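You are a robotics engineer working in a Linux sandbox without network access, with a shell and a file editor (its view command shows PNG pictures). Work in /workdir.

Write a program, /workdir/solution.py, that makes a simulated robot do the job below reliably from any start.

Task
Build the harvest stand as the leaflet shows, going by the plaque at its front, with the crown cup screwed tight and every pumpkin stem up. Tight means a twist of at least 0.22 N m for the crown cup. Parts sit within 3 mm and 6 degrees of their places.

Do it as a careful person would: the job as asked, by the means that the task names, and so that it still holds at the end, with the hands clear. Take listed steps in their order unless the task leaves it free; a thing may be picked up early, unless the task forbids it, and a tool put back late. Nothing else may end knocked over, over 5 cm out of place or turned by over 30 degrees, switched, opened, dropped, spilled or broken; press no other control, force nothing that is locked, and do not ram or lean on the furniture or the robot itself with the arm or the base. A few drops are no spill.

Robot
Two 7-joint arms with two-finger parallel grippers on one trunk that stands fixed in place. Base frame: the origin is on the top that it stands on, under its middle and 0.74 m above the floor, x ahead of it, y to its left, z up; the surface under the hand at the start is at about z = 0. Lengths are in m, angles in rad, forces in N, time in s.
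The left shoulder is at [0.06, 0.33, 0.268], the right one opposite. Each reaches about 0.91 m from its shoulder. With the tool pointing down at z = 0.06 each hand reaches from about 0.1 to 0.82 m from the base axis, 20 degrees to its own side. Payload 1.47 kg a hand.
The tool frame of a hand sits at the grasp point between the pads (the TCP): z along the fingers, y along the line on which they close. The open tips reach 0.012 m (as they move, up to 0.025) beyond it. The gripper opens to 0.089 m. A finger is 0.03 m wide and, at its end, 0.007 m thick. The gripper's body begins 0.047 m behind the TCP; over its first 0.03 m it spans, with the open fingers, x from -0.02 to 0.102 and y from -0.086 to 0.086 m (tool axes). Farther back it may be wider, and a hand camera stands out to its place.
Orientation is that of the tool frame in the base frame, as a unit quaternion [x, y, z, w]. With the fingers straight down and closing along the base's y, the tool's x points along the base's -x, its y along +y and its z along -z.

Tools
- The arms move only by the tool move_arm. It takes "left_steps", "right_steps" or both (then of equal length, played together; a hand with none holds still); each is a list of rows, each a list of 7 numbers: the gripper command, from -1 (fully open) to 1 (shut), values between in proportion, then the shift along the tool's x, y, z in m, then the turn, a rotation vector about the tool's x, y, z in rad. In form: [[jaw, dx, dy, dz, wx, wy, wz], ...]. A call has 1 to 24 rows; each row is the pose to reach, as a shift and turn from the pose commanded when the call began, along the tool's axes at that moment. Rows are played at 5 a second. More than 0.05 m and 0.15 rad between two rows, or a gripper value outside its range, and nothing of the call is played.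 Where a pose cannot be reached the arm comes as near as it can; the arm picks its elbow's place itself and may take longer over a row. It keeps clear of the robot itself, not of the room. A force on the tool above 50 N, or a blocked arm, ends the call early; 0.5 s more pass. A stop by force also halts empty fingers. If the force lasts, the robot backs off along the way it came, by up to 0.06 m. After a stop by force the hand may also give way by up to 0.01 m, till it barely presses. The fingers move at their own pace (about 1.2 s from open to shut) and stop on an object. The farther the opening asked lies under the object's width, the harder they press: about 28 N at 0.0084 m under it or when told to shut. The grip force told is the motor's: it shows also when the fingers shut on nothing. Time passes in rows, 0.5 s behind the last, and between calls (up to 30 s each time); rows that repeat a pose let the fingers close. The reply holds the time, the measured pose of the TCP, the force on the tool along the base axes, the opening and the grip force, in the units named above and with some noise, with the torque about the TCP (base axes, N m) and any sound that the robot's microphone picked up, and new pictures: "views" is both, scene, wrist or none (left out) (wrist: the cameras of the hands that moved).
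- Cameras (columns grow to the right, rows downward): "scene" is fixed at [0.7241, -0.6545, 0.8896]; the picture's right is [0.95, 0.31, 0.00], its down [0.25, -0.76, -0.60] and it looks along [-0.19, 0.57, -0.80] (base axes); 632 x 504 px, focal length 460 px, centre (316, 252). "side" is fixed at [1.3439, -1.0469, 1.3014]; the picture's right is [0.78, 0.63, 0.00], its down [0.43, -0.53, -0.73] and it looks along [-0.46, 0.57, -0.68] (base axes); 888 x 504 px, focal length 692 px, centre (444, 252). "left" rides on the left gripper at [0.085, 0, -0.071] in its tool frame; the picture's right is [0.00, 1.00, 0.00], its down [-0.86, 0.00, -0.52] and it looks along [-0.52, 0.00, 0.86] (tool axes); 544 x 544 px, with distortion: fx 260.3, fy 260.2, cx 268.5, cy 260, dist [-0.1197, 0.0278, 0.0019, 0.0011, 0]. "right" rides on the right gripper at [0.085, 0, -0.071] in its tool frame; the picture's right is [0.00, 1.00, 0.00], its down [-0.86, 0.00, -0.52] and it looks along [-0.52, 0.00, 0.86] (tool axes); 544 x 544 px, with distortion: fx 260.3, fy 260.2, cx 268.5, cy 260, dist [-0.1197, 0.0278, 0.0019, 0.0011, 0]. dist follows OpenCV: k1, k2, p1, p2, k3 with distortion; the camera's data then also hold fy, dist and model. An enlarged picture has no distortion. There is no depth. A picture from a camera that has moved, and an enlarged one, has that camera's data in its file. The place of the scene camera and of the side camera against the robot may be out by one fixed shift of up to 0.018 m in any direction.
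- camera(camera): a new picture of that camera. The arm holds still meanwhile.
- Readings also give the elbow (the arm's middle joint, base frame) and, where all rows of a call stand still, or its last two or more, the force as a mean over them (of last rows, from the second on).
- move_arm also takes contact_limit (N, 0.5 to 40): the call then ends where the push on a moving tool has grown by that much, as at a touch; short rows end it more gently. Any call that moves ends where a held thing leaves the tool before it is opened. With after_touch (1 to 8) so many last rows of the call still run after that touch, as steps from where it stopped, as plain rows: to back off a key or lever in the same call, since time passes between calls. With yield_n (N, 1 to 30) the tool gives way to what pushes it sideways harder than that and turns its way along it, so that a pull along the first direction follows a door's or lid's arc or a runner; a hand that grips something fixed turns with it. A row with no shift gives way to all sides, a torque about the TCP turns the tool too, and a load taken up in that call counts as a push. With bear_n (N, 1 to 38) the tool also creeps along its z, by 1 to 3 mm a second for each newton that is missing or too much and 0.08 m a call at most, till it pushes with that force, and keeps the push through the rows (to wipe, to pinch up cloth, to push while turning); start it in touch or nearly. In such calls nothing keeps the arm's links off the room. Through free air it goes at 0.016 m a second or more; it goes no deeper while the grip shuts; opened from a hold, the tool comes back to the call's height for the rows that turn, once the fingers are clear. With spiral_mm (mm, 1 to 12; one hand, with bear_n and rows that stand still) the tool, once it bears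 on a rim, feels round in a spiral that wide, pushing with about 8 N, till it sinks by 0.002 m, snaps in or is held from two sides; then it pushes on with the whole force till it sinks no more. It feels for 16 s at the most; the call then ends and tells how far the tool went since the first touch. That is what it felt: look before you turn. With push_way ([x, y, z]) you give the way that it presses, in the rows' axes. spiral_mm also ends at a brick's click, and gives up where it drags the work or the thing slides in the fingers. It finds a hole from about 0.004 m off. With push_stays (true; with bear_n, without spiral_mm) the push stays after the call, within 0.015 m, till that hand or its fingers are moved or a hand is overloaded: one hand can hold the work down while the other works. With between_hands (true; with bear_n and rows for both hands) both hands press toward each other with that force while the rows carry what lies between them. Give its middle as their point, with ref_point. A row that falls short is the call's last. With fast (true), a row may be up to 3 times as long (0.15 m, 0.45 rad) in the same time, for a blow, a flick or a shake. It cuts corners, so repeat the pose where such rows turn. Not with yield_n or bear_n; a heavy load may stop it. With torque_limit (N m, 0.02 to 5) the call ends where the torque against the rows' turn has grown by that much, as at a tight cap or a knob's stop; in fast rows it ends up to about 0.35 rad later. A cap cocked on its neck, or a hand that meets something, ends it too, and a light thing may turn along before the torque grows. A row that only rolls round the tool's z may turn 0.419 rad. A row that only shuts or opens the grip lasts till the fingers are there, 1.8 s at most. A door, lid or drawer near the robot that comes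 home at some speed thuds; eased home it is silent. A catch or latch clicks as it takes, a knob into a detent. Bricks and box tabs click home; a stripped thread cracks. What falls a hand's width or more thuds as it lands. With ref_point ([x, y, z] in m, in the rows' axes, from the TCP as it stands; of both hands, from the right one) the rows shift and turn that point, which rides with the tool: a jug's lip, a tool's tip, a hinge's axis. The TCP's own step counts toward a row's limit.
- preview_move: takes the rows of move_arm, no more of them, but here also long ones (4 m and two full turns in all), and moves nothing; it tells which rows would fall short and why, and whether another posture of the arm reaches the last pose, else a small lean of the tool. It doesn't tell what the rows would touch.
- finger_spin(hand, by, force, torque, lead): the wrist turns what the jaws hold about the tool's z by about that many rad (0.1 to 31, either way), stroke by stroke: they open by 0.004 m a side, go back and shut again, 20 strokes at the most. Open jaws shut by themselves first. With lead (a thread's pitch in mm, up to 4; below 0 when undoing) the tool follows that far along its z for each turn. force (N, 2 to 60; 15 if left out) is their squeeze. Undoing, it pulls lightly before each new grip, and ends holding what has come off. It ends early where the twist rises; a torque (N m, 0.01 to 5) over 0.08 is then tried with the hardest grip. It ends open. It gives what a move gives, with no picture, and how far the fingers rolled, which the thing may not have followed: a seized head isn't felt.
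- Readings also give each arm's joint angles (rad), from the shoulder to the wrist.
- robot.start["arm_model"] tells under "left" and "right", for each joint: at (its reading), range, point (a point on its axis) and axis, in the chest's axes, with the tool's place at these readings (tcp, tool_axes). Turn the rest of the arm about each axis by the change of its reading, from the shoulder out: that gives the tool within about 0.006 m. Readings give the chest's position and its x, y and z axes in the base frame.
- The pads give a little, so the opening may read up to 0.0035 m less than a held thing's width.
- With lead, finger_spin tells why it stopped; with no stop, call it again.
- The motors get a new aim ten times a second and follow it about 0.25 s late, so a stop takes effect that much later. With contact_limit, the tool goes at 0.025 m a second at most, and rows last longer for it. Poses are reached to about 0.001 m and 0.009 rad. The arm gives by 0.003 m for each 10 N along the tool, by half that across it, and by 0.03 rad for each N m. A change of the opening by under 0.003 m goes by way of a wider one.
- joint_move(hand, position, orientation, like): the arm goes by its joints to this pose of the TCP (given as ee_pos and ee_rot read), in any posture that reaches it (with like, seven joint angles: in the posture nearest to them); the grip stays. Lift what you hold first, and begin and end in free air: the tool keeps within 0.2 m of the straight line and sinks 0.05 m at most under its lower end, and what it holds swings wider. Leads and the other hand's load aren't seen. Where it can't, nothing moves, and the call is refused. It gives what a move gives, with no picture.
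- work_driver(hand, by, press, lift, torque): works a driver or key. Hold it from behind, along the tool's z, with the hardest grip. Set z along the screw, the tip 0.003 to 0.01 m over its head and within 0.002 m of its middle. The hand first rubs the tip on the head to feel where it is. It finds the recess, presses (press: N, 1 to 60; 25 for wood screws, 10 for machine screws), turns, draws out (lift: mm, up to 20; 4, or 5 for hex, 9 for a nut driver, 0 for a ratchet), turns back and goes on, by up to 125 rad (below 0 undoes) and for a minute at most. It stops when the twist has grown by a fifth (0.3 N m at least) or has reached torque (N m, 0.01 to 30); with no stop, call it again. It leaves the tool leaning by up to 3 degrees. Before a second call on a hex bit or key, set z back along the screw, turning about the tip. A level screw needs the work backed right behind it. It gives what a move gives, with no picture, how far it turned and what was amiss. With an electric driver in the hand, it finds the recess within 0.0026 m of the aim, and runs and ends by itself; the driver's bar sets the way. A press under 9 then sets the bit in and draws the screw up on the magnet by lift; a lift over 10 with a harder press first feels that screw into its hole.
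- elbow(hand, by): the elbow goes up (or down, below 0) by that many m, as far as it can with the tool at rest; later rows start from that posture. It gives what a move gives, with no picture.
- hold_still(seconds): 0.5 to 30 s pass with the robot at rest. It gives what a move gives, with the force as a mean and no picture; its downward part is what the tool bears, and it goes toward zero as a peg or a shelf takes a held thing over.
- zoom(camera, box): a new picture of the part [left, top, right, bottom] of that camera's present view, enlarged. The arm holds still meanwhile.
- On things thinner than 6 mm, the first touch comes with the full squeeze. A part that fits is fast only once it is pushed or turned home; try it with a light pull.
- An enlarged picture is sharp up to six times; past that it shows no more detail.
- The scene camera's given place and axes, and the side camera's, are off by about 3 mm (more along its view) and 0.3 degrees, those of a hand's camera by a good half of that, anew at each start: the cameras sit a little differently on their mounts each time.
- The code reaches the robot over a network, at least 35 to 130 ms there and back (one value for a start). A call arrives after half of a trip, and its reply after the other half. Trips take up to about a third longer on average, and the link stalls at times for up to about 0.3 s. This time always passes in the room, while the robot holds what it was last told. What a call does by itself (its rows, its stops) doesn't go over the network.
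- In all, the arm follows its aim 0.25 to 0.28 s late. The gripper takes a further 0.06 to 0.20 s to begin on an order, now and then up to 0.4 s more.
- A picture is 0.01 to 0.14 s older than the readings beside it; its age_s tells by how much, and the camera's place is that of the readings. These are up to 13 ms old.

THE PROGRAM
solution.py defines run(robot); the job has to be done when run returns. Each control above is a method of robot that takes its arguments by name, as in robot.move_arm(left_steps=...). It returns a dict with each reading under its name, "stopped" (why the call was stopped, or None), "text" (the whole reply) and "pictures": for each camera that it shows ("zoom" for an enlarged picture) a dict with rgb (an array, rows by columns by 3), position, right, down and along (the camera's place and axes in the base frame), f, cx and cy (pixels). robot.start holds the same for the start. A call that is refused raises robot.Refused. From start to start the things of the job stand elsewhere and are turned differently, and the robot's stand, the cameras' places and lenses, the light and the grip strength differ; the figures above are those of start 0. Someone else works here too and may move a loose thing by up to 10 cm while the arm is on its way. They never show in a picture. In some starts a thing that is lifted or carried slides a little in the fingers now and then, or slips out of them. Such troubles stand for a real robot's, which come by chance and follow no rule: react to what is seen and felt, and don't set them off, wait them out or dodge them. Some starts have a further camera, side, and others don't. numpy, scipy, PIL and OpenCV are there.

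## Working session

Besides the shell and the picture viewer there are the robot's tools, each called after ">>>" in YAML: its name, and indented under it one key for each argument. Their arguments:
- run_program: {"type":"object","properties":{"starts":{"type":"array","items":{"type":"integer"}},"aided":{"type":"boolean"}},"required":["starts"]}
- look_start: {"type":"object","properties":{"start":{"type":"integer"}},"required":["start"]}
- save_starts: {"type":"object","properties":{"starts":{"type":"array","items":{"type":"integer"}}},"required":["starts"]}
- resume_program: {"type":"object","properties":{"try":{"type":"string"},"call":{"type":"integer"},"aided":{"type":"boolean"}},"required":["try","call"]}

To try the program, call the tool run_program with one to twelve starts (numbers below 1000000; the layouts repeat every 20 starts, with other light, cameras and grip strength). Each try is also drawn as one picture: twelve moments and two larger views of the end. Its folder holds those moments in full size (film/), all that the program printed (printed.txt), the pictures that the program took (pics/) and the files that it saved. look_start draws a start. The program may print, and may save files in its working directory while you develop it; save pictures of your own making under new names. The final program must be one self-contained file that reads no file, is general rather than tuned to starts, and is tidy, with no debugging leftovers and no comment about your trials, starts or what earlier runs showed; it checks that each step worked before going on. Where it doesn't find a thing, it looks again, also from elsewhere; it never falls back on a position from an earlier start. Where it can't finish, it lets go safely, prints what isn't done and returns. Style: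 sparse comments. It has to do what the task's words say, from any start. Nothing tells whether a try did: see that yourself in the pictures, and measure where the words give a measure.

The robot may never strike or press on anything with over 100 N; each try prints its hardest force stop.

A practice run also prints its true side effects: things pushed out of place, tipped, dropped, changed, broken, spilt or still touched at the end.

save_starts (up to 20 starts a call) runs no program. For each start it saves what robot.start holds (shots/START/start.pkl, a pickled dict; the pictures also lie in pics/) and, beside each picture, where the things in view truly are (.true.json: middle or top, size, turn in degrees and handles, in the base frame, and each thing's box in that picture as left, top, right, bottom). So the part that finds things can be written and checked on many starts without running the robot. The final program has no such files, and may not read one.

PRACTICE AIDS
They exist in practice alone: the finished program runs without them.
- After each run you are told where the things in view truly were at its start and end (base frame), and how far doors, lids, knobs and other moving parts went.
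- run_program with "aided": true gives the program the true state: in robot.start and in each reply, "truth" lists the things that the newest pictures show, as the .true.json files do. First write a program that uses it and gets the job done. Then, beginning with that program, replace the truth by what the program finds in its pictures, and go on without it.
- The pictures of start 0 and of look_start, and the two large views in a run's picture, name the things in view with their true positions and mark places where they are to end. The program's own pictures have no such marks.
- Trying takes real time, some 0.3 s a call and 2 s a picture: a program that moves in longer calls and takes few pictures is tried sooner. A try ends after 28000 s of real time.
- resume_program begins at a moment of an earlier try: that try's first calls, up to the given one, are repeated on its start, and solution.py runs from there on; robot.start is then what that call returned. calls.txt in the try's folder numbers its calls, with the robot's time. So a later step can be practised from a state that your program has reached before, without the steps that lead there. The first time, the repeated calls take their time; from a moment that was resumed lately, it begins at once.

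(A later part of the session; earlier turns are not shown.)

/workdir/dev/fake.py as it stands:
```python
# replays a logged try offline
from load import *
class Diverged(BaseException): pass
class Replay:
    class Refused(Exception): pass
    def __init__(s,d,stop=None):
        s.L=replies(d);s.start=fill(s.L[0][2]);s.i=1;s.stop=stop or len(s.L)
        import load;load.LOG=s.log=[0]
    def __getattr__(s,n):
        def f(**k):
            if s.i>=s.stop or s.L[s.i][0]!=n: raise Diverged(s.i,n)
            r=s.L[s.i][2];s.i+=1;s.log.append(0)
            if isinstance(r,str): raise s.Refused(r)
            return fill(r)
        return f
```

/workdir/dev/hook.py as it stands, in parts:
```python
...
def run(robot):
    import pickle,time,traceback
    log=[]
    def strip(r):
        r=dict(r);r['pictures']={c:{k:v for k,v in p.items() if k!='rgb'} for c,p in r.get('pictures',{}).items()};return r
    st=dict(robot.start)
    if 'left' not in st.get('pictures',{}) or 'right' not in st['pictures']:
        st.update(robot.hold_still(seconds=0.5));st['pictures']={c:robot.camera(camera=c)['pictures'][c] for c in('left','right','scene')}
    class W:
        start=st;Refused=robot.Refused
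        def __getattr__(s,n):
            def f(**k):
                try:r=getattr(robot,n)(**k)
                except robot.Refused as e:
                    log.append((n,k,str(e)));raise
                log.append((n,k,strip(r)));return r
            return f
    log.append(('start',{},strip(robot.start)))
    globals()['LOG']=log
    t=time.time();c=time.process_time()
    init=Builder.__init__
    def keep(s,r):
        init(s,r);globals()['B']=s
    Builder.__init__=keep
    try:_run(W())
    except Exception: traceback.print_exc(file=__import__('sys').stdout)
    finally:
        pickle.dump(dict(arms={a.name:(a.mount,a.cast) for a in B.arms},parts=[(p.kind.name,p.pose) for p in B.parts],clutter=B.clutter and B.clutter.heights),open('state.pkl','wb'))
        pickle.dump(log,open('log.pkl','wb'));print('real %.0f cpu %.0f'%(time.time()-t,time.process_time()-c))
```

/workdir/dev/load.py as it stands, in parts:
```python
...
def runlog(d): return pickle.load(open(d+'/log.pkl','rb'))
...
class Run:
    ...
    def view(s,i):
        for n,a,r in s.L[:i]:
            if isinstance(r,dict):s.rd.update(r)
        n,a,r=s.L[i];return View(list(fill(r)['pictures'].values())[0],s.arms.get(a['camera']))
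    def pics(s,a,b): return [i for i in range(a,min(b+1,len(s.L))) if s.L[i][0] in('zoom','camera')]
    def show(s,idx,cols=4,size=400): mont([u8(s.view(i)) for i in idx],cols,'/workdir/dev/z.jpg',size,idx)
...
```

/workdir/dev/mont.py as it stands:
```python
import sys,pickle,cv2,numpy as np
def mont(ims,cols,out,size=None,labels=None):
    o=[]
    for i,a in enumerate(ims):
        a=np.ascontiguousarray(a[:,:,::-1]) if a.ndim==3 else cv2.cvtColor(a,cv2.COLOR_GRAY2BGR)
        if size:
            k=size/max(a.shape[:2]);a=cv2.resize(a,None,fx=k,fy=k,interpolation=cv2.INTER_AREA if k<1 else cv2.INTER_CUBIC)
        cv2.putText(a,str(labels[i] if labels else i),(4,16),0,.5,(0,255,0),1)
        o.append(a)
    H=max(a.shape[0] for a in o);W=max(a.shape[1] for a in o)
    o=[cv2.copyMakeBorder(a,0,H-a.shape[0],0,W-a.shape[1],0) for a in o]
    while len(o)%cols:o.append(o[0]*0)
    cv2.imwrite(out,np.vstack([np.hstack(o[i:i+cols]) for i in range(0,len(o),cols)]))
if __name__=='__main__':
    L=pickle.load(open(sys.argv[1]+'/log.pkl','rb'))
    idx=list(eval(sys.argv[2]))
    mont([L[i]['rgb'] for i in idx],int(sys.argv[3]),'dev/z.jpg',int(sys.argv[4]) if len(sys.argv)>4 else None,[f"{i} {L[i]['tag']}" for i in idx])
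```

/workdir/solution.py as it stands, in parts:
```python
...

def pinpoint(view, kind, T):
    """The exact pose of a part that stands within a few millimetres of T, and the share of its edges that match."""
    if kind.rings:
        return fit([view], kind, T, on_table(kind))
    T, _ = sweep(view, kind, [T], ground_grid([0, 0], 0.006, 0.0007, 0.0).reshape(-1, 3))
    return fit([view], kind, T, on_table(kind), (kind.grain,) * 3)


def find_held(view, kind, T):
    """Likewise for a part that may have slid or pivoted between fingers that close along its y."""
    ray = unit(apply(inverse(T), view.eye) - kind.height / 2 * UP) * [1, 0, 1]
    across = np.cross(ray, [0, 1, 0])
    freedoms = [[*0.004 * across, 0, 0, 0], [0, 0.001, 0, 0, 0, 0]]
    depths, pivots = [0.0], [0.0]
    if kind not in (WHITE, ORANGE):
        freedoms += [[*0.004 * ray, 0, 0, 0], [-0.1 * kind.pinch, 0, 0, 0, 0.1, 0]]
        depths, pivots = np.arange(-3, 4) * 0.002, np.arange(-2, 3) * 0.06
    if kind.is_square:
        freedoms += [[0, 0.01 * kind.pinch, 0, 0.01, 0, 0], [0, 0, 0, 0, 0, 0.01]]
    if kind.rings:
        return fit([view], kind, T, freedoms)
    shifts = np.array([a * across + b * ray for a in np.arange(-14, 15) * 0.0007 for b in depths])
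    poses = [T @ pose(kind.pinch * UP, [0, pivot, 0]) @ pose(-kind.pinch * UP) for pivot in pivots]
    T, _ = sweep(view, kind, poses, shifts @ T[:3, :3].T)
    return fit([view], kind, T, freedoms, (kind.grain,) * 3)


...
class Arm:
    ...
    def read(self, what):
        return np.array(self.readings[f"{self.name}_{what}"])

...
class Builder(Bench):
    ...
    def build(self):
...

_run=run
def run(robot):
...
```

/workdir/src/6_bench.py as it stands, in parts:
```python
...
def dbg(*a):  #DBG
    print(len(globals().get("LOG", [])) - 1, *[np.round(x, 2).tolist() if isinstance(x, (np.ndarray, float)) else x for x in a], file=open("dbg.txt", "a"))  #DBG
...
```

>>> run_program:
  starts: [6,7,8,9,10,1]
  aided: true

```text
start 6: the program ran to its end; ended at 405 s after 329 calls; force stops 0; side effects: none; picture: runs/018_start6/film.png
truly, at the start (base frame, m): stand base middle [0.503, -0.048, 0.103], turned 88.0 degrees; thumb pot middle [0.588, -0.482, 0.031], turned 87.0 degrees; thyme plug middle [0.499, -0.476, 0.049], turned 87.0 degrees; baby pumpkin middle [0.398, -0.471, 0.029], turned 87.0 degrees; thumb pot middle [0.593, -0.387, 0.031], turned 87.0 degrees; thyme plug middle [0.504, -0.381, 0.049], turned 87.0 degrees; baby pumpkin middle [0.404, -0.376, 0.029], turned 127.0 degrees; thumb pot middle [0.599, -0.292, 0.031], turned 87.0 degrees; thyme plug middle [0.51, -0.286, 0.049], turned 87.0 degrees; baby pumpkin middle [0.41, -0.28, 0.029], turned 167.0 degrees; long spacer middle [0.346, 0.379, 0.056], turned 91.0 degrees; short spacer middle [0.416, 0.381, 0.033], turned 91.0 degrees; round deck middle [0.406, 0.24, 0.02], turned 91.0 degrees; candle cup middle [0.526, 0.158, 0.019], turned 91.0 degrees; beeswax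 candle middle [0.522, 0.306, 0.031], turned 91.0 degrees; candle cup middle [0.524, 0.233, 0.019], turned 91.0 degrees
truly, at the end (base frame, m): stand base middle [0.503, -0.048, 0.103], turned 88.0 degrees; thumb pot middle [0.541, -0.124, 0.047], turned 83.0 degrees; thyme plug middle [0.543, -0.124, 0.07], turned 83.0 degrees; baby pumpkin middle [0.398, -0.471, 0.029], turned 87.0 degrees; thumb pot middle [0.419, -0.044, 0.047], turned 153.0 degrees; thyme plug middle [0.418, -0.043, 0.07], turned 166.0 degrees; baby pumpkin middle [0.404, -0.376, 0.029], turned 127.0 degrees; thumb pot middle [0.548, 0.024, 0.047], turned 85.0 degrees; thyme plug middle [0.549, 0.024, 0.07], turned 74.0 degrees; baby pumpkin middle [0.58, -0.052, 0.046], turned -24.0 degrees; long spacer middle [0.346, 0.379, 0.056], turned 91.0 degrees; short spacer middle [0.416, 0.381, 0.033], turned 91.0 degrees; round deck middle [0.406, 0.24, 0.02], turned 91.0 degrees; candle cup middle [0.526, 0.158, 0.019], turned 91.0 degrees; beeswax candle middle [0.522, 0.306, 0.031], turned 91.0 degrees; candle cup middle [0.524, 0.233, 0.019], turned 91.0 degrees
the white pumpkin did not go down to its seat; trying again
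the white pumpkin did not go down to its seat; trying again
Traceback (most recent call last):
  File "solution.py", line 1356, in run
    try:_run(W())
        ~~~~^^^^^
  File "solution.py", line 1328, in run
    Builder(robot).build()
    ~~~~~~~~~~~~~~~~~~~~^^
  File "solution.py", line 1322, in build
    self.install(step)
    ~~~~~~~~~~~~^^^^^^
  File "solution.py", line 1313, in install
    raise GiveUp(f"the {step.kind.name} could not be set in its place")
<run_path>.GiveUp: the white pumpkin could not be set in its place
real 347 cpu 19

start 7: the program ran to its end; ended at 386 s after 315 calls; force stops 0; side effects: none; picture: runs/018_start7/film.png
truly, at the start (base frame, m): stand base middle [0.453, -0.044, 0.103], turned 95.0 degrees; thumb pot middle [0.595, -0.444, 0.031], turned 93.0 degrees; thyme plug middle [0.506, -0.449, 0.049], turned 93.0 degrees; baby pumpkin middle [0.406, -0.454, 0.029], turned 93.0 degrees; thumb pot middle [0.59, -0.349, 0.031], turned 93.0 degrees; thyme plug middle [0.501, -0.354, 0.049], turned 93.0 degrees; baby pumpkin middle [0.401, -0.359, 0.029], turned 133.0 degrees; thumb pot middle [0.585, -0.255, 0.031], turned 93.0 degrees; thyme plug middle [0.496, -0.259, 0.049], turned 93.0 degrees; baby pumpkin middle [0.396, -0.264, 0.029], turned 173.0 degrees; long spacer middle [0.35, 0.365, 0.056], turned 90.0 degrees; short spacer middle [0.42, 0.365, 0.033], turned 90.0 degrees; round deck middle [0.407, 0.225, 0.02], turned 90.0 degrees; candle cup middle [0.525, 0.14, 0.019], turned 90.0 degrees; beeswax candle middle [0.525, 0.288, 0.031], turned 90.0 degrees; candle cup middle [0.525, 0.215, 0.019], turned 90.0 degrees
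truly, at the end (base frame, m): stand base middle [0.453, -0.044, 0.103], turned 95.0 degrees; thumb pot middle [0.501, -0.115, 0.047], turned 88.0 degrees; thyme plug middle [0.502, -0.116, 0.07], turned 95.0 degrees; baby pumpkin middle [0.406, -0.454, 0.029], turned 93.0 degrees; thumb pot middle [0.369, -0.05, 0.047], turned 157.0 degrees; thyme plug middle [0.368, -0.05, 0.07], turned 169.0 degrees; baby pumpkin middle [0.537, -0.038, 0.045], turned 107.0 degrees; thumb pot middle [0.49, 0.033, 0.047], turned 88.0 degrees; thyme plug middle [0.492, 0.033, 0.07], turned 76.0 degrees; baby pumpkin middle [0.487, -0.042, 0.045], turned 155.0 degrees; long spacer middle [0.35, 0.365, 0.056], turned 90.0 degrees; short spacer middle [0.42, 0.365, 0.033], turned 90.0 degrees; round deck middle [0.407, 0.225, 0.02], turned 90.0 degrees; candle cup middle [0.525, 0.14, 0.019], turned 90.0 degrees; beeswax candle middle [0.525, 0.288, 0.031], turned 90.0 degrees; candle cup middle [0.525, 0.215, 0.019], turned 90.0 degrees
the white pumpkin is not between the fingers; trying again
Traceback (most recent call last):
  File "solution.py", line 1356, in run
    try:_run(W())
        ~~~~^^^^^
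  File "solution.py", line 1328, in run
    Builder(robot).build()
    ~~~~~~~~~~~~~~~~~~~~^^
  File "solution.py", line 1322, in build
    self.install(step)
    ~~~~~~~~~~~~^^^^^^
  File "solution.py", line 1313, in install
    raise GiveUp(f"the {step.kind.name} could not be set in its place")
<run_path>.GiveUp: the white pumpkin could not be set in its place
real 323 cpu 20

start 8: the program ran to its end; ended at 245 s after 185 calls; force stops 0; side effects: none; picture: runs/018_start8/film.png
truly, at the start (base frame, m): stand base middle [0.457, -0.042, 0.103], turned 91.0 degrees; thumb pot middle [0.598, -0.457, 0.031], turned 94.0 degrees; thyme plug middle [0.509, -0.463, 0.049], turned 94.0 degrees; baby pumpkin middle [0.409, -0.47, 0.029], turned 94.0 degrees; thumb pot middle [0.592, -0.362, 0.031], turned 94.0 degrees; thyme plug middle [0.503, -0.368, 0.049], turned 94.0 degrees; baby pumpkin middle [0.402, -0.375, 0.029], turned 134.0 degrees; thumb pot middle [0.585, -0.268, 0.031], turned 94.0 degrees; thyme plug middle [0.496, -0.273, 0.049], turned 94.0 degrees; baby pumpkin middle [0.396, -0.28, 0.029], turned 174.0 degrees; long spacer middle [0.347, 0.383, 0.056], turned 91.0 degrees; short spacer middle [0.417, 0.384, 0.033], turned 91.0 degrees; round deck middle [0.405, 0.244, 0.02], turned 91.0 degrees; candle cup middle [0.524, 0.16, 0.019], turned 91.0 degrees; beeswax candle middle [0.523, 0.308, 0.031], turned 91.0 degrees; candle cup middle [0.523, 0.235, 0.019], turned 91.0 degrees
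truly, at the end (base frame, m): stand base middle [0.457, -0.042, 0.103], turned 91.0 degrees; thumb pot middle [0.372, -0.043, 0.047], turned 145.0 degrees; thyme plug middle [0.509, -0.463, 0.049], turned 94.0 degrees; baby pumpkin middle [0.409, -0.47, 0.029], turned 94.0 degrees; thumb pot middle [0.465, -0.197, 0.027], turned -146.0 degrees; thyme plug middle [0.503, -0.368, 0.049], turned 94.0 degrees; baby pumpkin middle [0.402, -0.375, 0.029], turned 134.0 degrees; thumb pot middle [0.498, 0.033, 0.047], turned 85.0 degrees; thyme plug middle [0.496, -0.273, 0.049], turned 94.0 degrees; baby pumpkin middle [0.396, -0.28, 0.029], turned 174.0 degrees; long spacer middle [0.347, 0.383, 0.056], turned 91.0 degrees; short spacer middle [0.417, 0.384, 0.033], turned 91.0 degrees; round deck middle [0.405, 0.244, 0.02], turned 91.0 degrees; candle cup middle [0.524, 0.16, 0.019], turned 91.0 degrees; beeswax candle middle [0.523, 0.308, 0.031], turned 91.0 degrees; candle cup middle [0.523, 0.235, 0.019], turned 91.0 degrees
the right arm was stopped: stopped (right hand): the held thing left the tool; the commanded pose is now the measured one; trying again
Traceback (most recent call last):
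  File "solution.py", line 1356, in run
    try:_run(W())
        ~~~~^^^^^
  File "solution.py", line 1328, in run
    Builder(robot).build()
    ~~~~~~~~~~~~~~~~~~~~^^
  File "solution.py", line 1322, in build
    self.install(step)
    ~~~~~~~~~~~~^^^^^^
  File "solution.py", line 1297, in install
    part = self.find(step.kind, part and part.foot)
  File "solution.py", line 1026, in find
    raise GiveUp(f"no {kind.name} was found")
<run_path>.GiveUp: no thumb pot was found
real 213 cpu 19

start 9: the program ran to its end; ended at 412 s after 332 calls; force stops 0; side effects: harvest white0 is still touched; picture: runs/018_start9/film.png
truly, at the start (base frame, m): stand base middle [0.479, -0.046, 0.103], turned 92.0 degrees; thumb pot middle [0.594, -0.433, 0.031], turned 92.0 degrees; thyme plug middle [0.505, -0.436, 0.049], turned 92.0 degrees; baby pumpkin middle [0.405, -0.441, 0.029], turned 92.0 degrees; thumb pot middle [0.59, -0.338, 0.031], turned 92.0 degrees; thyme plug middle [0.501, -0.341, 0.049], turned 92.0 degrees; baby pumpkin middle [0.401, -0.346, 0.029], turned 132.0 degrees; thumb pot middle [0.586, -0.243, 0.031], turned 92.0 degrees; thyme plug middle [0.497, -0.246, 0.049], turned 92.0 degrees; baby pumpkin middle [0.397, -0.25, 0.029], turned 172.0 degrees; long spacer middle [0.35, 0.365, 0.056], turned 90.0 degrees; short spacer middle [0.42, 0.365, 0.033], turned 90.0 degrees; round deck middle [0.407, 0.225, 0.02], turned 90.0 degrees; candle cup middle [0.525, 0.14, 0.019], turned 90.0 degrees; beeswax candle middle [0.525, 0.288, 0.031], turned 90.0 degrees; candle cup middle [0.525, 0.215, 0.019], turned 90.0 degrees
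truly, at the end (base frame, m): stand base middle [0.475, -0.047, 0.103], turned 92.0 degrees; thumb pot middle [0.521, -0.119, 0.047], turned 85.0 degrees; thyme plug middle [0.522, -0.118, 0.07], turned 89.0 degrees; baby pumpkin middle [0.564, -0.045, 0.191], turned 115.0 degrees; thumb pot middle [0.39, -0.05, 0.047], turned 153.0 degrees; thyme plug middle [0.39, -0.049, 0.07], turned 162.0 degrees; baby pumpkin middle [0.56, -0.045, 0.048], turned 100.0 degrees; thumb pot middle [0.515, 0.028, 0.047], turned 83.0 degrees; thyme plug middle [0.517, 0.028, 0.07], turned 144.0 degrees; baby pumpkin middle [0.507, -0.049, 0.048], turned 111.0 degrees; long spacer middle [0.35, 0.365, 0.056], turned 90.0 degrees; short spacer middle [0.42, 0.365, 0.033], turned 90.0 degrees; round deck middle [0.407, 0.225, 0.02], turned 90.0 degrees; candle cup middle [0.525, 0.14, 0.019], turned 90.0 degrees; beeswax candle middle [0.525, 0.288, 0.031], turned 90.0 degrees; candle cup middle [0.525, 0.215, 0.019], turned 90.0 degrees
the white pumpkin is not between the fingers; trying again
the right arm fell short; trying again
the right arm was stopped: stopped in row 1 (right hand): the force on the tool changed by as much as was asked; the commanded pose now lies on the row's line, as far along as the tool got; trying again
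Traceback (most recent call last):
  File "solution.py", line 1356, in run
    try:_run(W())
        ~~~~^^^^^
  File "solution.py", line 1328, in run
    Builder(robot).build()
    ~~~~~~~~~~~~~~~~~~~~^^
  File "solution.py", line 1322, in build
    self.install(step)
    ~~~~~~~~~~~~^^^^^^
  File "solution.py", line 1313, in install
    raise GiveUp(f"the {step.kind.name} could not be set in its place")
<run_path>.GiveUp: the white pumpkin could not be set in its place
real 355 cpu 20

start 10: the program ran to its end; ended at 406 s after 330 calls; force stops 0; side effects: harvest white1 is still touched; picture: runs/018_start10/film.png
truly, at the start (base frame, m): stand base middle [0.45, -0.046, 0.103], turned 92.0 degrees; thumb pot middle [0.593, -0.43, 0.031], turned 91.0 degrees; thyme plug middle [0.504, -0.432, 0.049], turned 91.0 degrees; baby pumpkin middle [0.403, -0.435, 0.029], turned 91.0 degrees; thumb pot middle [0.591, -0.336, 0.031], turned 91.0 degrees; thyme plug middle [0.502, -0.337, 0.049], turned 91.0 degrees; baby pumpkin middle [0.401, -0.339, 0.029], turned 131.0 degrees; thumb pot middle [0.589, -0.241, 0.031], turned 91.0 degrees; thyme plug middle [0.5, -0.242, 0.049], turned 91.0 degrees; baby pumpkin middle [0.399, -0.244, 0.029], turned 171.0 degrees; long spacer middle [0.35, 0.365, 0.056], turned 90.0 degrees; short spacer middle [0.42, 0.365, 0.033], turned 90.0 degrees; round deck middle [0.407, 0.225, 0.02], turned 90.0 degrees; candle cup middle [0.525, 0.14, 0.019], turned 90.0 degrees; beeswax candle middle [0.525, 0.288, 0.031], turned 90.0 degrees; candle cup middle [0.525, 0.215, 0.019], turned 90.0 degrees
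truly, at the end (base frame, m): stand base middle [0.449, -0.046, 0.103], turned 92.0 degrees; thumb pot middle [0.493, -0.119, 0.047], turned 83.0 degrees; thyme plug middle [0.496, -0.118, 0.07], turned 88.0 degrees; baby pumpkin middle [0.403, -0.435, 0.029], turned 91.0 degrees; thumb pot middle [0.364, -0.049, 0.047], turned 133.0 degrees; thyme plug middle [0.365, -0.047, 0.07], turned 162.0 degrees; baby pumpkin middle [0.519, -0.046, 0.171], turned 105.0 degrees; thumb pot middle [0.489, 0.028, 0.047], turned 84.0 degrees; thyme plug middle [0.489, 0.028, 0.07], turned 71.0 degrees; baby pumpkin middle [0.482, -0.046, 0.045], turned -147.0 degrees; long spacer middle [0.35, 0.365, 0.056], turned 90.0 degrees; short spacer middle [0.42, 0.365, 0.033], turned 90.0 degrees; round deck middle [0.407, 0.225, 0.02], turned 90.0 degrees; candle cup middle [0.525, 0.14, 0.019], turned 90.0 degrees; beeswax candle middle [0.525, 0.288, 0.031], turned 90.0 degrees; candle cup middle [0.525, 0.215, 0.019], turned 90.0 degrees
the white pumpkin is not between the fingers; trying again
the right arm was stopped: stopped in row 2 (right hand): the force on the tool changed by as much as was asked; the commanded pose now lies on the row's line, as far along as the tool got; trying again
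Traceback (most recent call last):
  File "solution.py", line 1356, in run
    try:_run(W())
        ~~~~^^^^^
  File "solution.py", line 1328, in run
    Builder(robot).build()
    ~~~~~~~~~~~~~~~~~~~~^^
  File "solution.py", line 1322, in build
    self.install(step)
    ~~~~~~~~~~~~^^^^^^
  File "solution.py", line 1313, in install
    raise GiveUp(f"the {step.kind.name} could not be set in its place")
<run_path>.GiveUp: the white pumpkin could not be set in its place
real 354 cpu 20

start 1: the program ran to its end; ended at 382 s after 316 calls; force stops 0; side effects: harvest white2 is still touched; picture: runs/018_start1/film.png
truly, at the start (base frame, m): stand base middle [0.458, -0.035, 0.103], turned 136.0 degrees; thumb pot middle [0.827, -0.27, 0.031], turned 134.0 degrees; thyme plug middle [0.763, -0.332, 0.049], turned 134.0 degrees; baby pumpkin middle [0.691, -0.402, 0.029], turned 134.0 degrees; thumb pot middle [0.761, -0.202, 0.031], turned 134.0 degrees; thyme plug middle [0.697, -0.264, 0.049], turned 134.0 degrees; baby pumpkin middle [0.625, -0.333, 0.029], turned 174.0 degrees; thumb pot middle [0.696, -0.133, 0.031], turned 134.0 degrees; thyme plug middle [0.631, -0.195, 0.049], turned 134.0 degrees; baby pumpkin middle [0.559, -0.265, 0.029], turned -146.0 degrees; long spacer middle [0.06, 0.152, 0.056], turned 135.0 degrees; short spacer middle [0.11, 0.202, 0.033], turned 135.0 degrees; round deck middle [0.199, 0.093, 0.02], turned 135.0 degrees; candle cup middle [0.343, 0.117, 0.019], turned 135.0 degrees; beeswax candle middle [0.238, 0.221, 0.031], turned 135.0 degrees; candle cup middle [0.29, 0.17, 0.019], turned 135.0 degrees
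truly, at the end (base frame, m): stand base middle [0.458, -0.035, 0.103], turned 136.0 degrees; thumb pot middle [0.54, -0.055, 0.047], turned -169.0 degrees; thyme plug middle [0.539, -0.053, 0.07], turned -130.0 degrees; baby pumpkin middle [0.691, -0.402, 0.029], turned 134.0 degrees; thumb pot middle [0.399, -0.096, 0.047], turned -5.0 degrees; thyme plug middle [0.399, -0.095, 0.07], turned -159.0 degrees; baby pumpkin middle [0.625, -0.333, 0.029], turned 174.0 degrees; thumb pot middle [0.434, 0.047, 0.047], turned 109.0 degrees; thyme plug middle [0.434, 0.048, 0.07], turned -168.0 degrees; baby pumpkin middle [0.51, 0.014, 0.152], turned 164.0 degrees; long spacer middle [0.06, 0.152, 0.056], turned 135.0 degrees; short spacer middle [0.11, 0.202, 0.033], turned 135.0 degrees; round deck middle [0.199, 0.093, 0.02], turned 135.0 degrees; candle cup middle [0.343, 0.117, 0.019], turned 135.0 degrees; beeswax candle middle [0.238, 0.221, 0.031], turned 135.0 degrees; candle cup middle [0.29, 0.17, 0.019], turned 135.0 degrees
the white pumpkin did not go down to its seat; trying again
the left arm was stopped: stopped in row 3 (left hand): the force on the tool changed by as much as was asked; the commanded pose now lies on the row's line, as far along as the tool got; trying again
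the left arm was stopped: stopped in row 3 (left hand): the force on the tool changed by as much as was asked; the commanded pose now lies on the row's line, as far along as the tool got; trying again
Traceback (most recent call last):
  File "solution.py", line 1356, in run
    try:_run(W())
        ~~~~^^^^^
  File "solution.py", line 1328, in run
    Builder(robot).build()
    ~~~~~~~~~~~~~~~~~~~~^^
  File "solution.py", line 1322, in build
    self.install(step)
    ~~~~~~~~~~~~^^^^^^
  File "solution.py", line 1313, in install
    raise GiveUp(f"the {step.kind.name} could not be set in its place")
<run_path>.GiveUp: the white pumpkin could not be set in its place
real 342 cpu 19
```

```bash
cd /workdir; for d in runs/018_*; do echo == $d; grep -E "TROUBLE|missing|plaque|REFUS|gone|regist|stand|twist|spin|started|spiral" $d/dbg.txt | cut -c1-170; done
```

```text
== runs/018_start1
64 missing ['short spacer']
67 plaque 0.36
300 TROUBLE the white pumpkin did not go down to its seat
307 TROUBLE the left arm was stopped: stopped in row 3 (left hand): the force on the tool changed by as much as was asked; the commanded pose now lies on the row's line, 
314 TROUBLE the left arm was stopped: stopped in row 3 (left hand): the force on the tool changed by as much as was asked; the commanded pose now lies on the row's line, 
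== runs/018_start10
64 missing []
67 plaque 0.28
277 TROUBLE the white pumpkin is not between the fingers
328 TROUBLE the right arm was stopped: stopped in row 2 (right hand): the force on the tool changed by as much as was asked; the commanded pose now lies on the row's line
== runs/018_start6
67 missing []
70 plaque 0.33
300 TROUBLE the white pumpkin did not go down to its seat
313 TROUBLE the white pumpkin did not go down to its seat
== runs/018_start7
65 missing []
68 plaque 0.33
290 TROUBLE the white pumpkin is not between the fingers
== runs/018_start8
64 missing []
67 plaque 0.5
101 TROUBLE the right arm was stopped: stopped (right hand): the held thing left the tool; the commanded pose is now the measured one
== runs/018_start9
65 missing []
68 plaque 0.32
282 TROUBLE the white pumpkin is not between the fingers
311 TROUBLE the right arm fell short
330 TROUBLE the right arm was stopped: stopped in row 1 (right hand): the force on the tool changed by as much as was asked; the commanded pose now lies on the row's line
```

```bash
cd /workdir; sed -i "s/except Exception: traceback.print_exc(file=__import__('sys').stdout)/except Exception as e: traceback.print_exc(file=open('dbg.txt','a'));print(repr(e))/" dev/hook.py; sed -n '/white/,$p' runs/018_start7/dbg.txt | head -44 | cut -c1-130; cd dev; cat > t.py <<'EOF'
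from load import *
R=Run('018_start7');i=[int(l.split()[0]) for l in open('/workdir/runs/018_start7/dbg.txt') if 'white' in l][0]
R.show(R.pics(i+1,i+70)[:15],5,320)
EOF
python3 t.py
```

```text
201 white pumpkin right tilt -0.26 [30.0, 4.58]
204   far 0.75
206   pick [395.73, -263.67, 8.0] 0.74
208    gap 52.5 27.4 [-0.11, 0.15, -0.08] [0.0, 0.3, 0.2]
210    held [0.16, 0.28, -0.27] [-0.0, 0.0, 0.0] 0.71 52.5
215    support [-0.57, -0.0] 0.07 0.76 100
216    held [-0.26, 0.19, 0.44] [0.0, -0.0, -0.0] 0.69 52.5
218    held [4.86, -0.14, -8.41] [-0.0, 0.0, -0.0] 0.73 52.5
221    down [-0.61, -0.13, -1.13] [-0.2, -0.3, -0.3]
224    check [5.29, 0.4] 0.0 0.83
224 white pumpkin right tilt -0.26 [4.65, 4.65]
228   pick [543.6, -37.72, 24.0] 0.73
230    gap 52.2 26.8 [-0.91, 1.05, 0.34] [-0.2, -0.7, 1.6]
232    held [-4.8, 0.36, 8.21] [-0.0, -0.0, -0.0] 0.66 52.2
236    support [0.23, -0.17] -0.02 0.63 100
237    held [2.85, -0.15, -5.94] [0.0, -0.0, -0.0] 0.5 52.2
239    held [4.8, 0.09, -8.72] [-0.0, -0.0, 0.0] 0.69 52.2
241    down [0.09, 0.13, -0.35] [0.8, 0.7, 2.6]
244    check [4.94, 0.45] 0.0 0.87
244 white pumpkin right tilt -0.26 [4.63, 4.63]
248   pick [543.22, -37.72, 24.0] 0.8
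250    gap 50.3 26.7 [0.33, 0.15, 0.12] [0.1, -0.4, 0.6]
252    held [-2.47, -0.59, 4.29] [0.0, -0.0, -0.0] 0.56 50.3
256    support [0.08, 0.02] 0.02 0.72 97
257    held [3.3, 0.14, -6.34] [0.0, -0.0, 0.0] 0.49 50.3
259    held [5.38, -0.22, -8.94] [-0.0, -0.0, -0.0] 0.63 50.3
261    down [0.36, 0.31, -1.0] [-0.5, 0.3, -0.9]
264    check [5.07, 0.64] -0.0 0.85
264 white pumpkin right tilt -0.26 [4.65, 4.65]
268   pick [548.71, -37.72, 24.0] 0.65
270    gap 46.0 21.4 [-0.26, -0.08, -0.25] [0.5, -0.2, 0.5]
272    held [4.72, 0.64, -8.1] [0.0, -0.0, -0.0] 0.77 46.0
276    support [-0.36, -0.06] 0.43 0.74 95
277    held [-5.47, -0.43, 7.85] [-0.0, -0.0, -0.0] 0.38 46.0
279    held [5.29, -0.38, -9.09] [0.0, -0.0, -0.0] 0.55 46.0
281    down [-0.16, -0.32, -1.04] [0.5, 0.8, -0.9]
284    check [6.04, 0.53] -0.0 0.69
284 white pumpkin right tilt -0.26 [5.07, 5.07]
288   pick [548.61, -36.13, 24.0] 0.6
290    gap 38.1 0.1 [0.71, 0.4, 0.01] [0.1, 0.1, -0.3]
290 TROUBLE the white pumpkin is not between the fingers
293 white pumpkin right tilt -0.26 [30.0, 5.07]
296   far 0.82
298   pick [400.94, -358.73, 8.0] 0.76
```

View /workdir/dev/z.jpg

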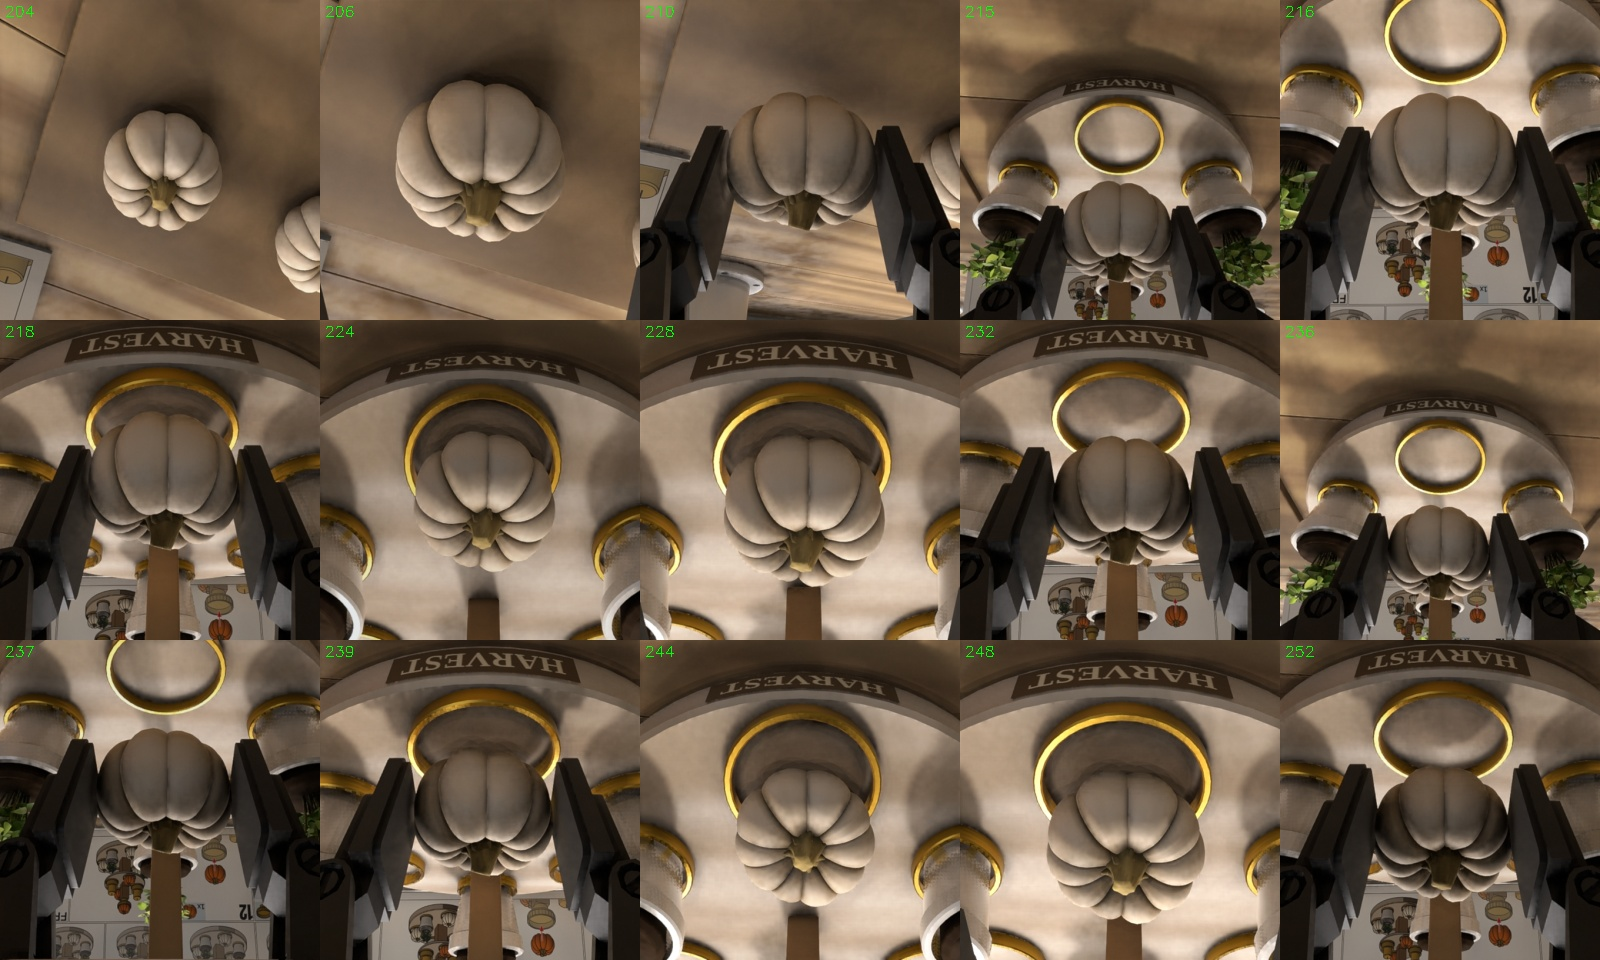

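```bash
cd /workdir; sed -n '4,$p' runs/018_start8/dbg.txt | head -40 | cut -c1-130; for s in 1 6 7 9 10; do echo == $s; sed '/white/,$d' runs/018_start$s/dbg.txt | python3 -c "
import sys,re
for l in sys.stdin:
    n=[float(x) for x in re.findall(r'-?\d+\.\d+',l)]
    if 'held' in l and (max(map(abs,n[:3]))>1.3 or abs(n[4])>2 or n[6]<.7) or 'check' in l and (max(map(abs,n[:2]))>1 or n[3]<.6) or 'support' in l and (max(map(abs,n[:2]))>1 or n[3]<.7) or 'pick' in l and n[3]<.7: print(l.strip())
"; done; sed -n '95,104p' runs/018_start8/calls.txt
```

```text
67 plaque 0.5
67 thumb pot right tilt 0.0 [30.0, 20.93]
70   far 0.96
72   pick [585.26, -267.71, 8.0] 0.97
74    gap 51.3 28.3 [0.59, -0.94, -0.6] [0.3, -0.5, 0.9]
76    held [-2.77, -0.01, -1.63] [-0.0, 2.03, -0.0] 0.75 51.3
81    support [-0.24, -0.45] 0.03 0.86 324
82    held [2.37, -0.02, 1.28] [-0.0, -1.44, -0.0] 0.75 51.3
84    held [0.54, -0.04, 0.3] [0.0, -0.29, 0.0] 0.87 51.3
85    down [-0.29, 0.53, 0.06] [0.1, -0.3, 2.9]
88    check [-0.21, 0.62] 0.0 0.95
88 thumb pot right tilt 0.0 [-20.0, 40.97]
92   far 0.96
94   pick [591.88, -362.82, 8.0] 0.97
96    gap 50.9 28.0 [-0.69, -0.2, -1.5] [0.2, 0.8, 0.6]
98    held [-0.56, -0.07, -0.07] [-0.0, 0.13, -0.0] 0.85 50.9
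101 TROUBLE the right arm was stopped: stopped (right hand): the held thing left the tool; the commanded pose is now the measured 
104 thumb pot right tilt 0.0 [-10.0, 40.97]
107   far 0.95
109   pick [598.22, -457.54, 8.0] 0.97
111    gap 49.9 28.3 [0.37, -1.22, -1.0] [-1.1, -0.6, 0.6]
113    held [0.01, -0.07, 0.04] [0.0, -0.06, -0.0] 0.87 49.9
119    support [0.05, 0.51] -0.02 0.85 613
120    held [-0.09, 0.03, -0.09] [-0.0, -0.01, -0.0] 0.85 49.9
122    held [0.19, -0.0, 0.09] [-0.0, -0.1, -0.0] 0.9 49.9
124    down [-0.43, -0.54, 0.34] [0.2, 0.2, -0.3]
129    check [0.37, -0.29] -0.0 0.95
== 1
82    held [-3.78, -0.13, -2.3] [-0.0, 2.64, -0.0] 0.73 50.6
84    held [4.04, 0.17, 2.75] [0.0, -2.94, -0.0] 0.89 50.6
148    held [-2.23, -0.03, -1.05] [-0.0, 1.61, 0.0] 0.95 41.5
172    held [-1.95, 0.07, -0.95] [0.0, 2.25, 0.0] 0.94 41.0
197    held [-1.86, -0.15, -0.47] [0.0, 1.78, 0.0] 0.81 39.8
203    held [-0.17, -0.09, -1.43] [0.0, -0.1, 0.0] 0.84 39.8
205    held [0.53, 0.09, 1.74] [0.0, -0.34, -0.0] 0.82 39.8
211    check [-0.05, 1.3] 0.0 0.81
== 6
147    held [-2.04, 0.34, -1.22] [0.0, 1.77, 0.0] 0.94 41.2
162    check [1.17, 0.38] -0.0 0.82
171    held [-2.21, 0.55, -1.07] [0.0, 1.29, 0.0] 0.73 41.1
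186    check [0.49, 1.75] -0.0 0.8
195    held [-1.65, 0.28, -0.38] [0.0, 1.91, 0.0] 0.82 39.9
200    held [0.93, 0.13, 2.47] [0.0, 0.46, 0.0] 0.73 39.9
202    held [-1.1, -0.01, -3.04] [0.0, -0.63, 0.0] 0.71 39.9
== 7
145    held [-2.52, 0.06, -0.7] [0.0, 2.02, 0.0] 0.92 41.0
158    check [1.28, 0.45] 0.0 0.72
167    held [-2.58, -0.18, -1.05] [0.0, 1.95, -0.0] 0.92 41.2
189    held [-2.22, 0.11, -0.39] [-0.0, 1.96, 0.0] 0.79 39.8
201    check [0.93, -1.74] -0.0 0.76
== 9
140    check [0.07, -1.37] -0.0 0.92
148    held [-2.1, -0.03, -0.6] [-0.0, 1.88, -0.0] 0.94 40.9
164    check [1.92, -0.36] 0.0 0.65
173    held [-2.06, 0.13, -0.88] [-0.0, 1.94, 0.0] 0.93 41.1
185    check [0.61, 2.61] -0.0 0.63
194    held [-1.77, -0.23, -0.66] [0.0, 1.85, 0.0] 0.91 40.4
209    check [0.91, 1.36] -0.0 0.84
== 10
147    held [-1.64, 0.33, -0.67] [-0.0, 2.21, 0.0] 0.92 41.1
161    check [1.87, 2.05] -0.0 0.61
170    held [-2.36, -0.13, -0.92] [0.0, 2.2, 0.0] 0.93 41.1
194    held [-2.16, -0.22, -0.28] [-0.0, 1.81, 0.0] 0.89 41.0
205    check [1.31, 0.52] -0.0 0.68
95 117.1 s move_arm
96 118.8 s move_arm
97 120.2 s move_arm
98 120.3 s zoom
99 122.0 s move_arm
100 123.4 s joint_move
101 124.2 s joint_move
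102 125.9 s hold_still
103 127.3 s move_arm
104 128.3 s move_arm
```

View /workdir/runs/018_start8/film.png

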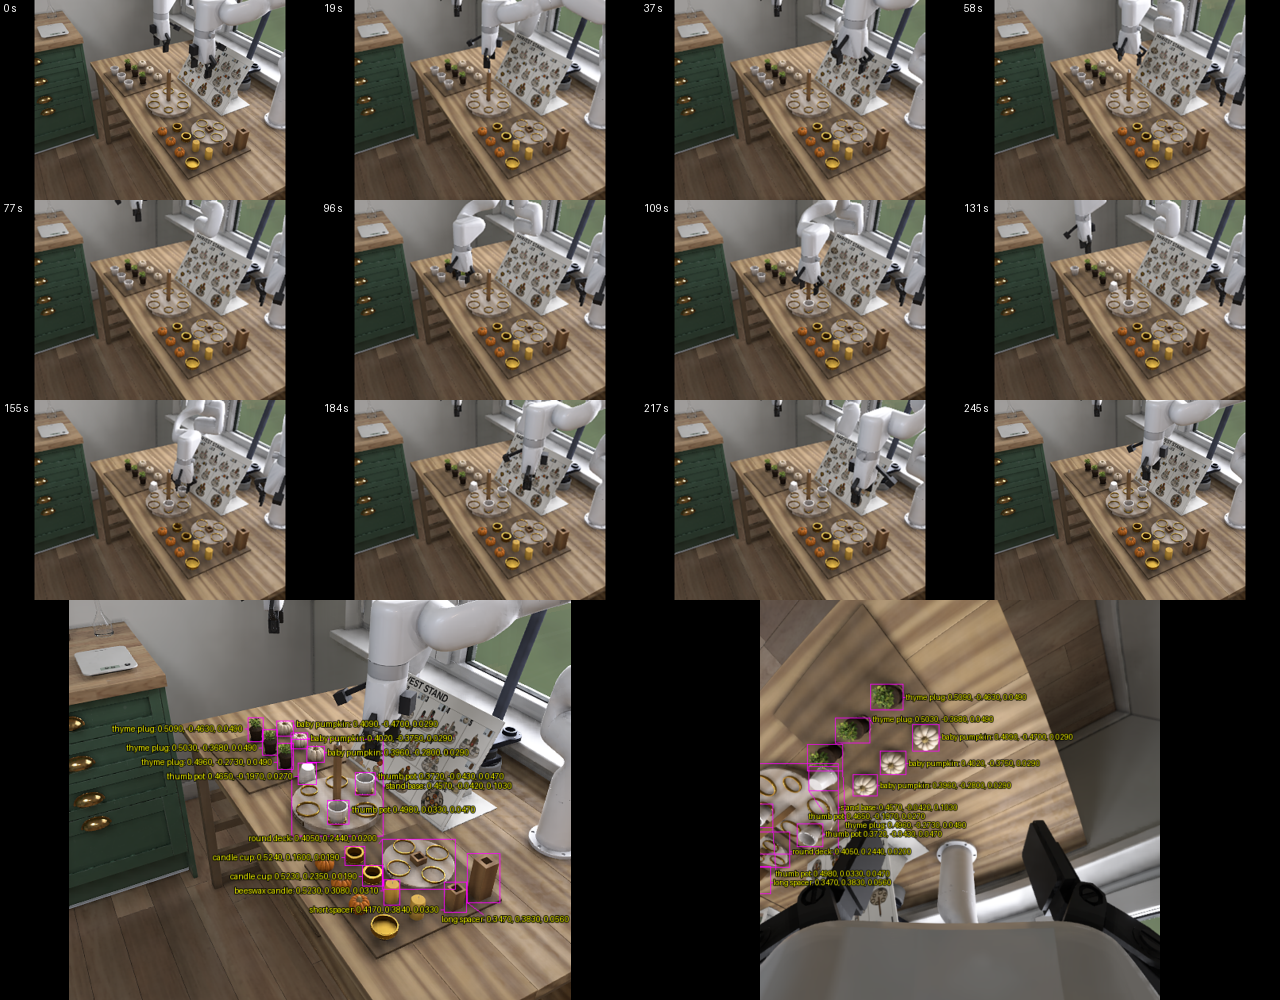

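```bash
cd /workdir/dev; cat > t.py <<'EOF'
from load import *
L=runlog('/workdir/runs/018_start8')
for i in (99,100,101,102):
    n,a,r=L[i];print(i,n,np.round(a.get('position',0),3),r['time_s'],r['right_ee_pos'],r['right_finger_gap'],r['right_finger_force'],{k:v for k,v in r.items() if k not in L[0][2] and 'mean' not in k})
print(L[107][2]['truth'][:2])
R=Run('018_start8');print(R.view(107).rgb.shape,R.view(98).rgb.shape)
for n,a,r in L[130:]:
    for t in r.get('truth',[]):
        if t['name']=='thumb pot' and t['centre'][1]<-.15: print(t);raise SystemExit
EOF
python3 t.py
```

```text
99 move_arm 0 122.0 [0.5912, -0.3633, 0.1729] 0.0509 27.7 {"right joints allow a turn about the tool's z of": [2.793, -3.491]}
100 joint_move [ 0.51 -0.17  0.29] 123.4 [0.51, -0.17, 0.29] 0.0376 0.1 {'heard': 'thud'}
101 joint_move [ 0.37 -0.04  0.29] 124.2 [0.5099, -0.1697, 0.2898] 0.0376 0.1 {'stopped (right hand)': 'the held thing left the tool; the commanded pose is now the measured one'}
102 hold_still 0 125.9 [0.5101, -0.1701, 0.29] 0.0376 0.0 {}
[{'name': 'stand base', 'centre': [0.457, -0.042, 0.103], 'size': [0.238, 0.238, 0.206], 'yaw': 91.0, 'tilt': 0, 'foot_top_z': [0.0, 0.206]}, {'name': 'thumb pot', 'centre': [0.598, -0.457, 0.031], 'size': [0.052, 0.052, 0.046], 'yaw': 94.0, 'tilt': 0, 'foot_top_z': [0.008, 0.054]}]
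(544, 544, 3) (544, 544, 3)
{'name': 'thumb pot', 'centre': [0.465, -0.197, 0.027], 'size': [0.052, 0.052, 0.046], 'yaw': -146.0, 'tilt': 170, 'foot_top_z': [-0.002, 0.056]}
```

```bash
cd /workdir/dev; cat > rec.py <<'EOF'
# replays tries with their own code and records the calls of the part finders -> rec.pkl in the try's folder
from fake import *
for d in [d for a in sys.argv[1:] for d in sorted(glob.glob('/workdir/runs/'+a))]:
    import types
    m=types.ModuleType('sol');sys.modules['sol']=m;g=m.__dict__
    exec(open(d+'/solution.py').read().split('_run=run')[0],g)
    rp=Replay(d);out=[];g['dbg']=lambda *a:None;g['print']=lambda *a:None
    class LG:
        def __getitem__(s,i): return rp.L[rp.i-1]
    g['LOG']=LG()
    b=g['Builder'](rp)
    def wrap_(name):
        f=g[name]
        def w(view,kind,T,*a,**k):
            r=f(view,kind,T,*a,**k)
            out.append(dict(i=rp.i-1,fn=name,caller=sys._getframe(1).f_code.co_name,kind=kind.name,T=T,res=r,hiders=view.hiders,parts=[(p.kind.name,p.pose,p.support is not None) for p in b.parts],truth=rp.L[rp.i-1][2].get('truth')));return r
        g[name]=w
    wrap_('find_held');wrap_('pinpoint')
    try:b.build()
    except BaseException as e:print(d,repr(e),rp.i,len(rp.L))
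    pickle.dump(out,open(d+'/rec.pkl','wb'))
EOF
(python3 rec.py '018_start[167]' & python3 rec.py '018_start[89]' 018_start10; wait) 2>&1 | tail
```

```text
/workdir/runs/018_start1 GiveUp('the white pumpkin could not be set in its place') 317 317
/workdir/runs/018_start6 GiveUp('the white pumpkin could not be set in its place') 330 330
/workdir/runs/018_start7 GiveUp('the white pumpkin could not be set in its place') 316 316
/workdir/runs/018_start8 GiveUp('no thumb pot was found') 186 186
/workdir/runs/018_start9 GiveUp('the white pumpkin could not be set in its place') 333 333
/workdir/runs/018_start10 GiveUp('the white pumpkin could not be set in its place') 331 331
```

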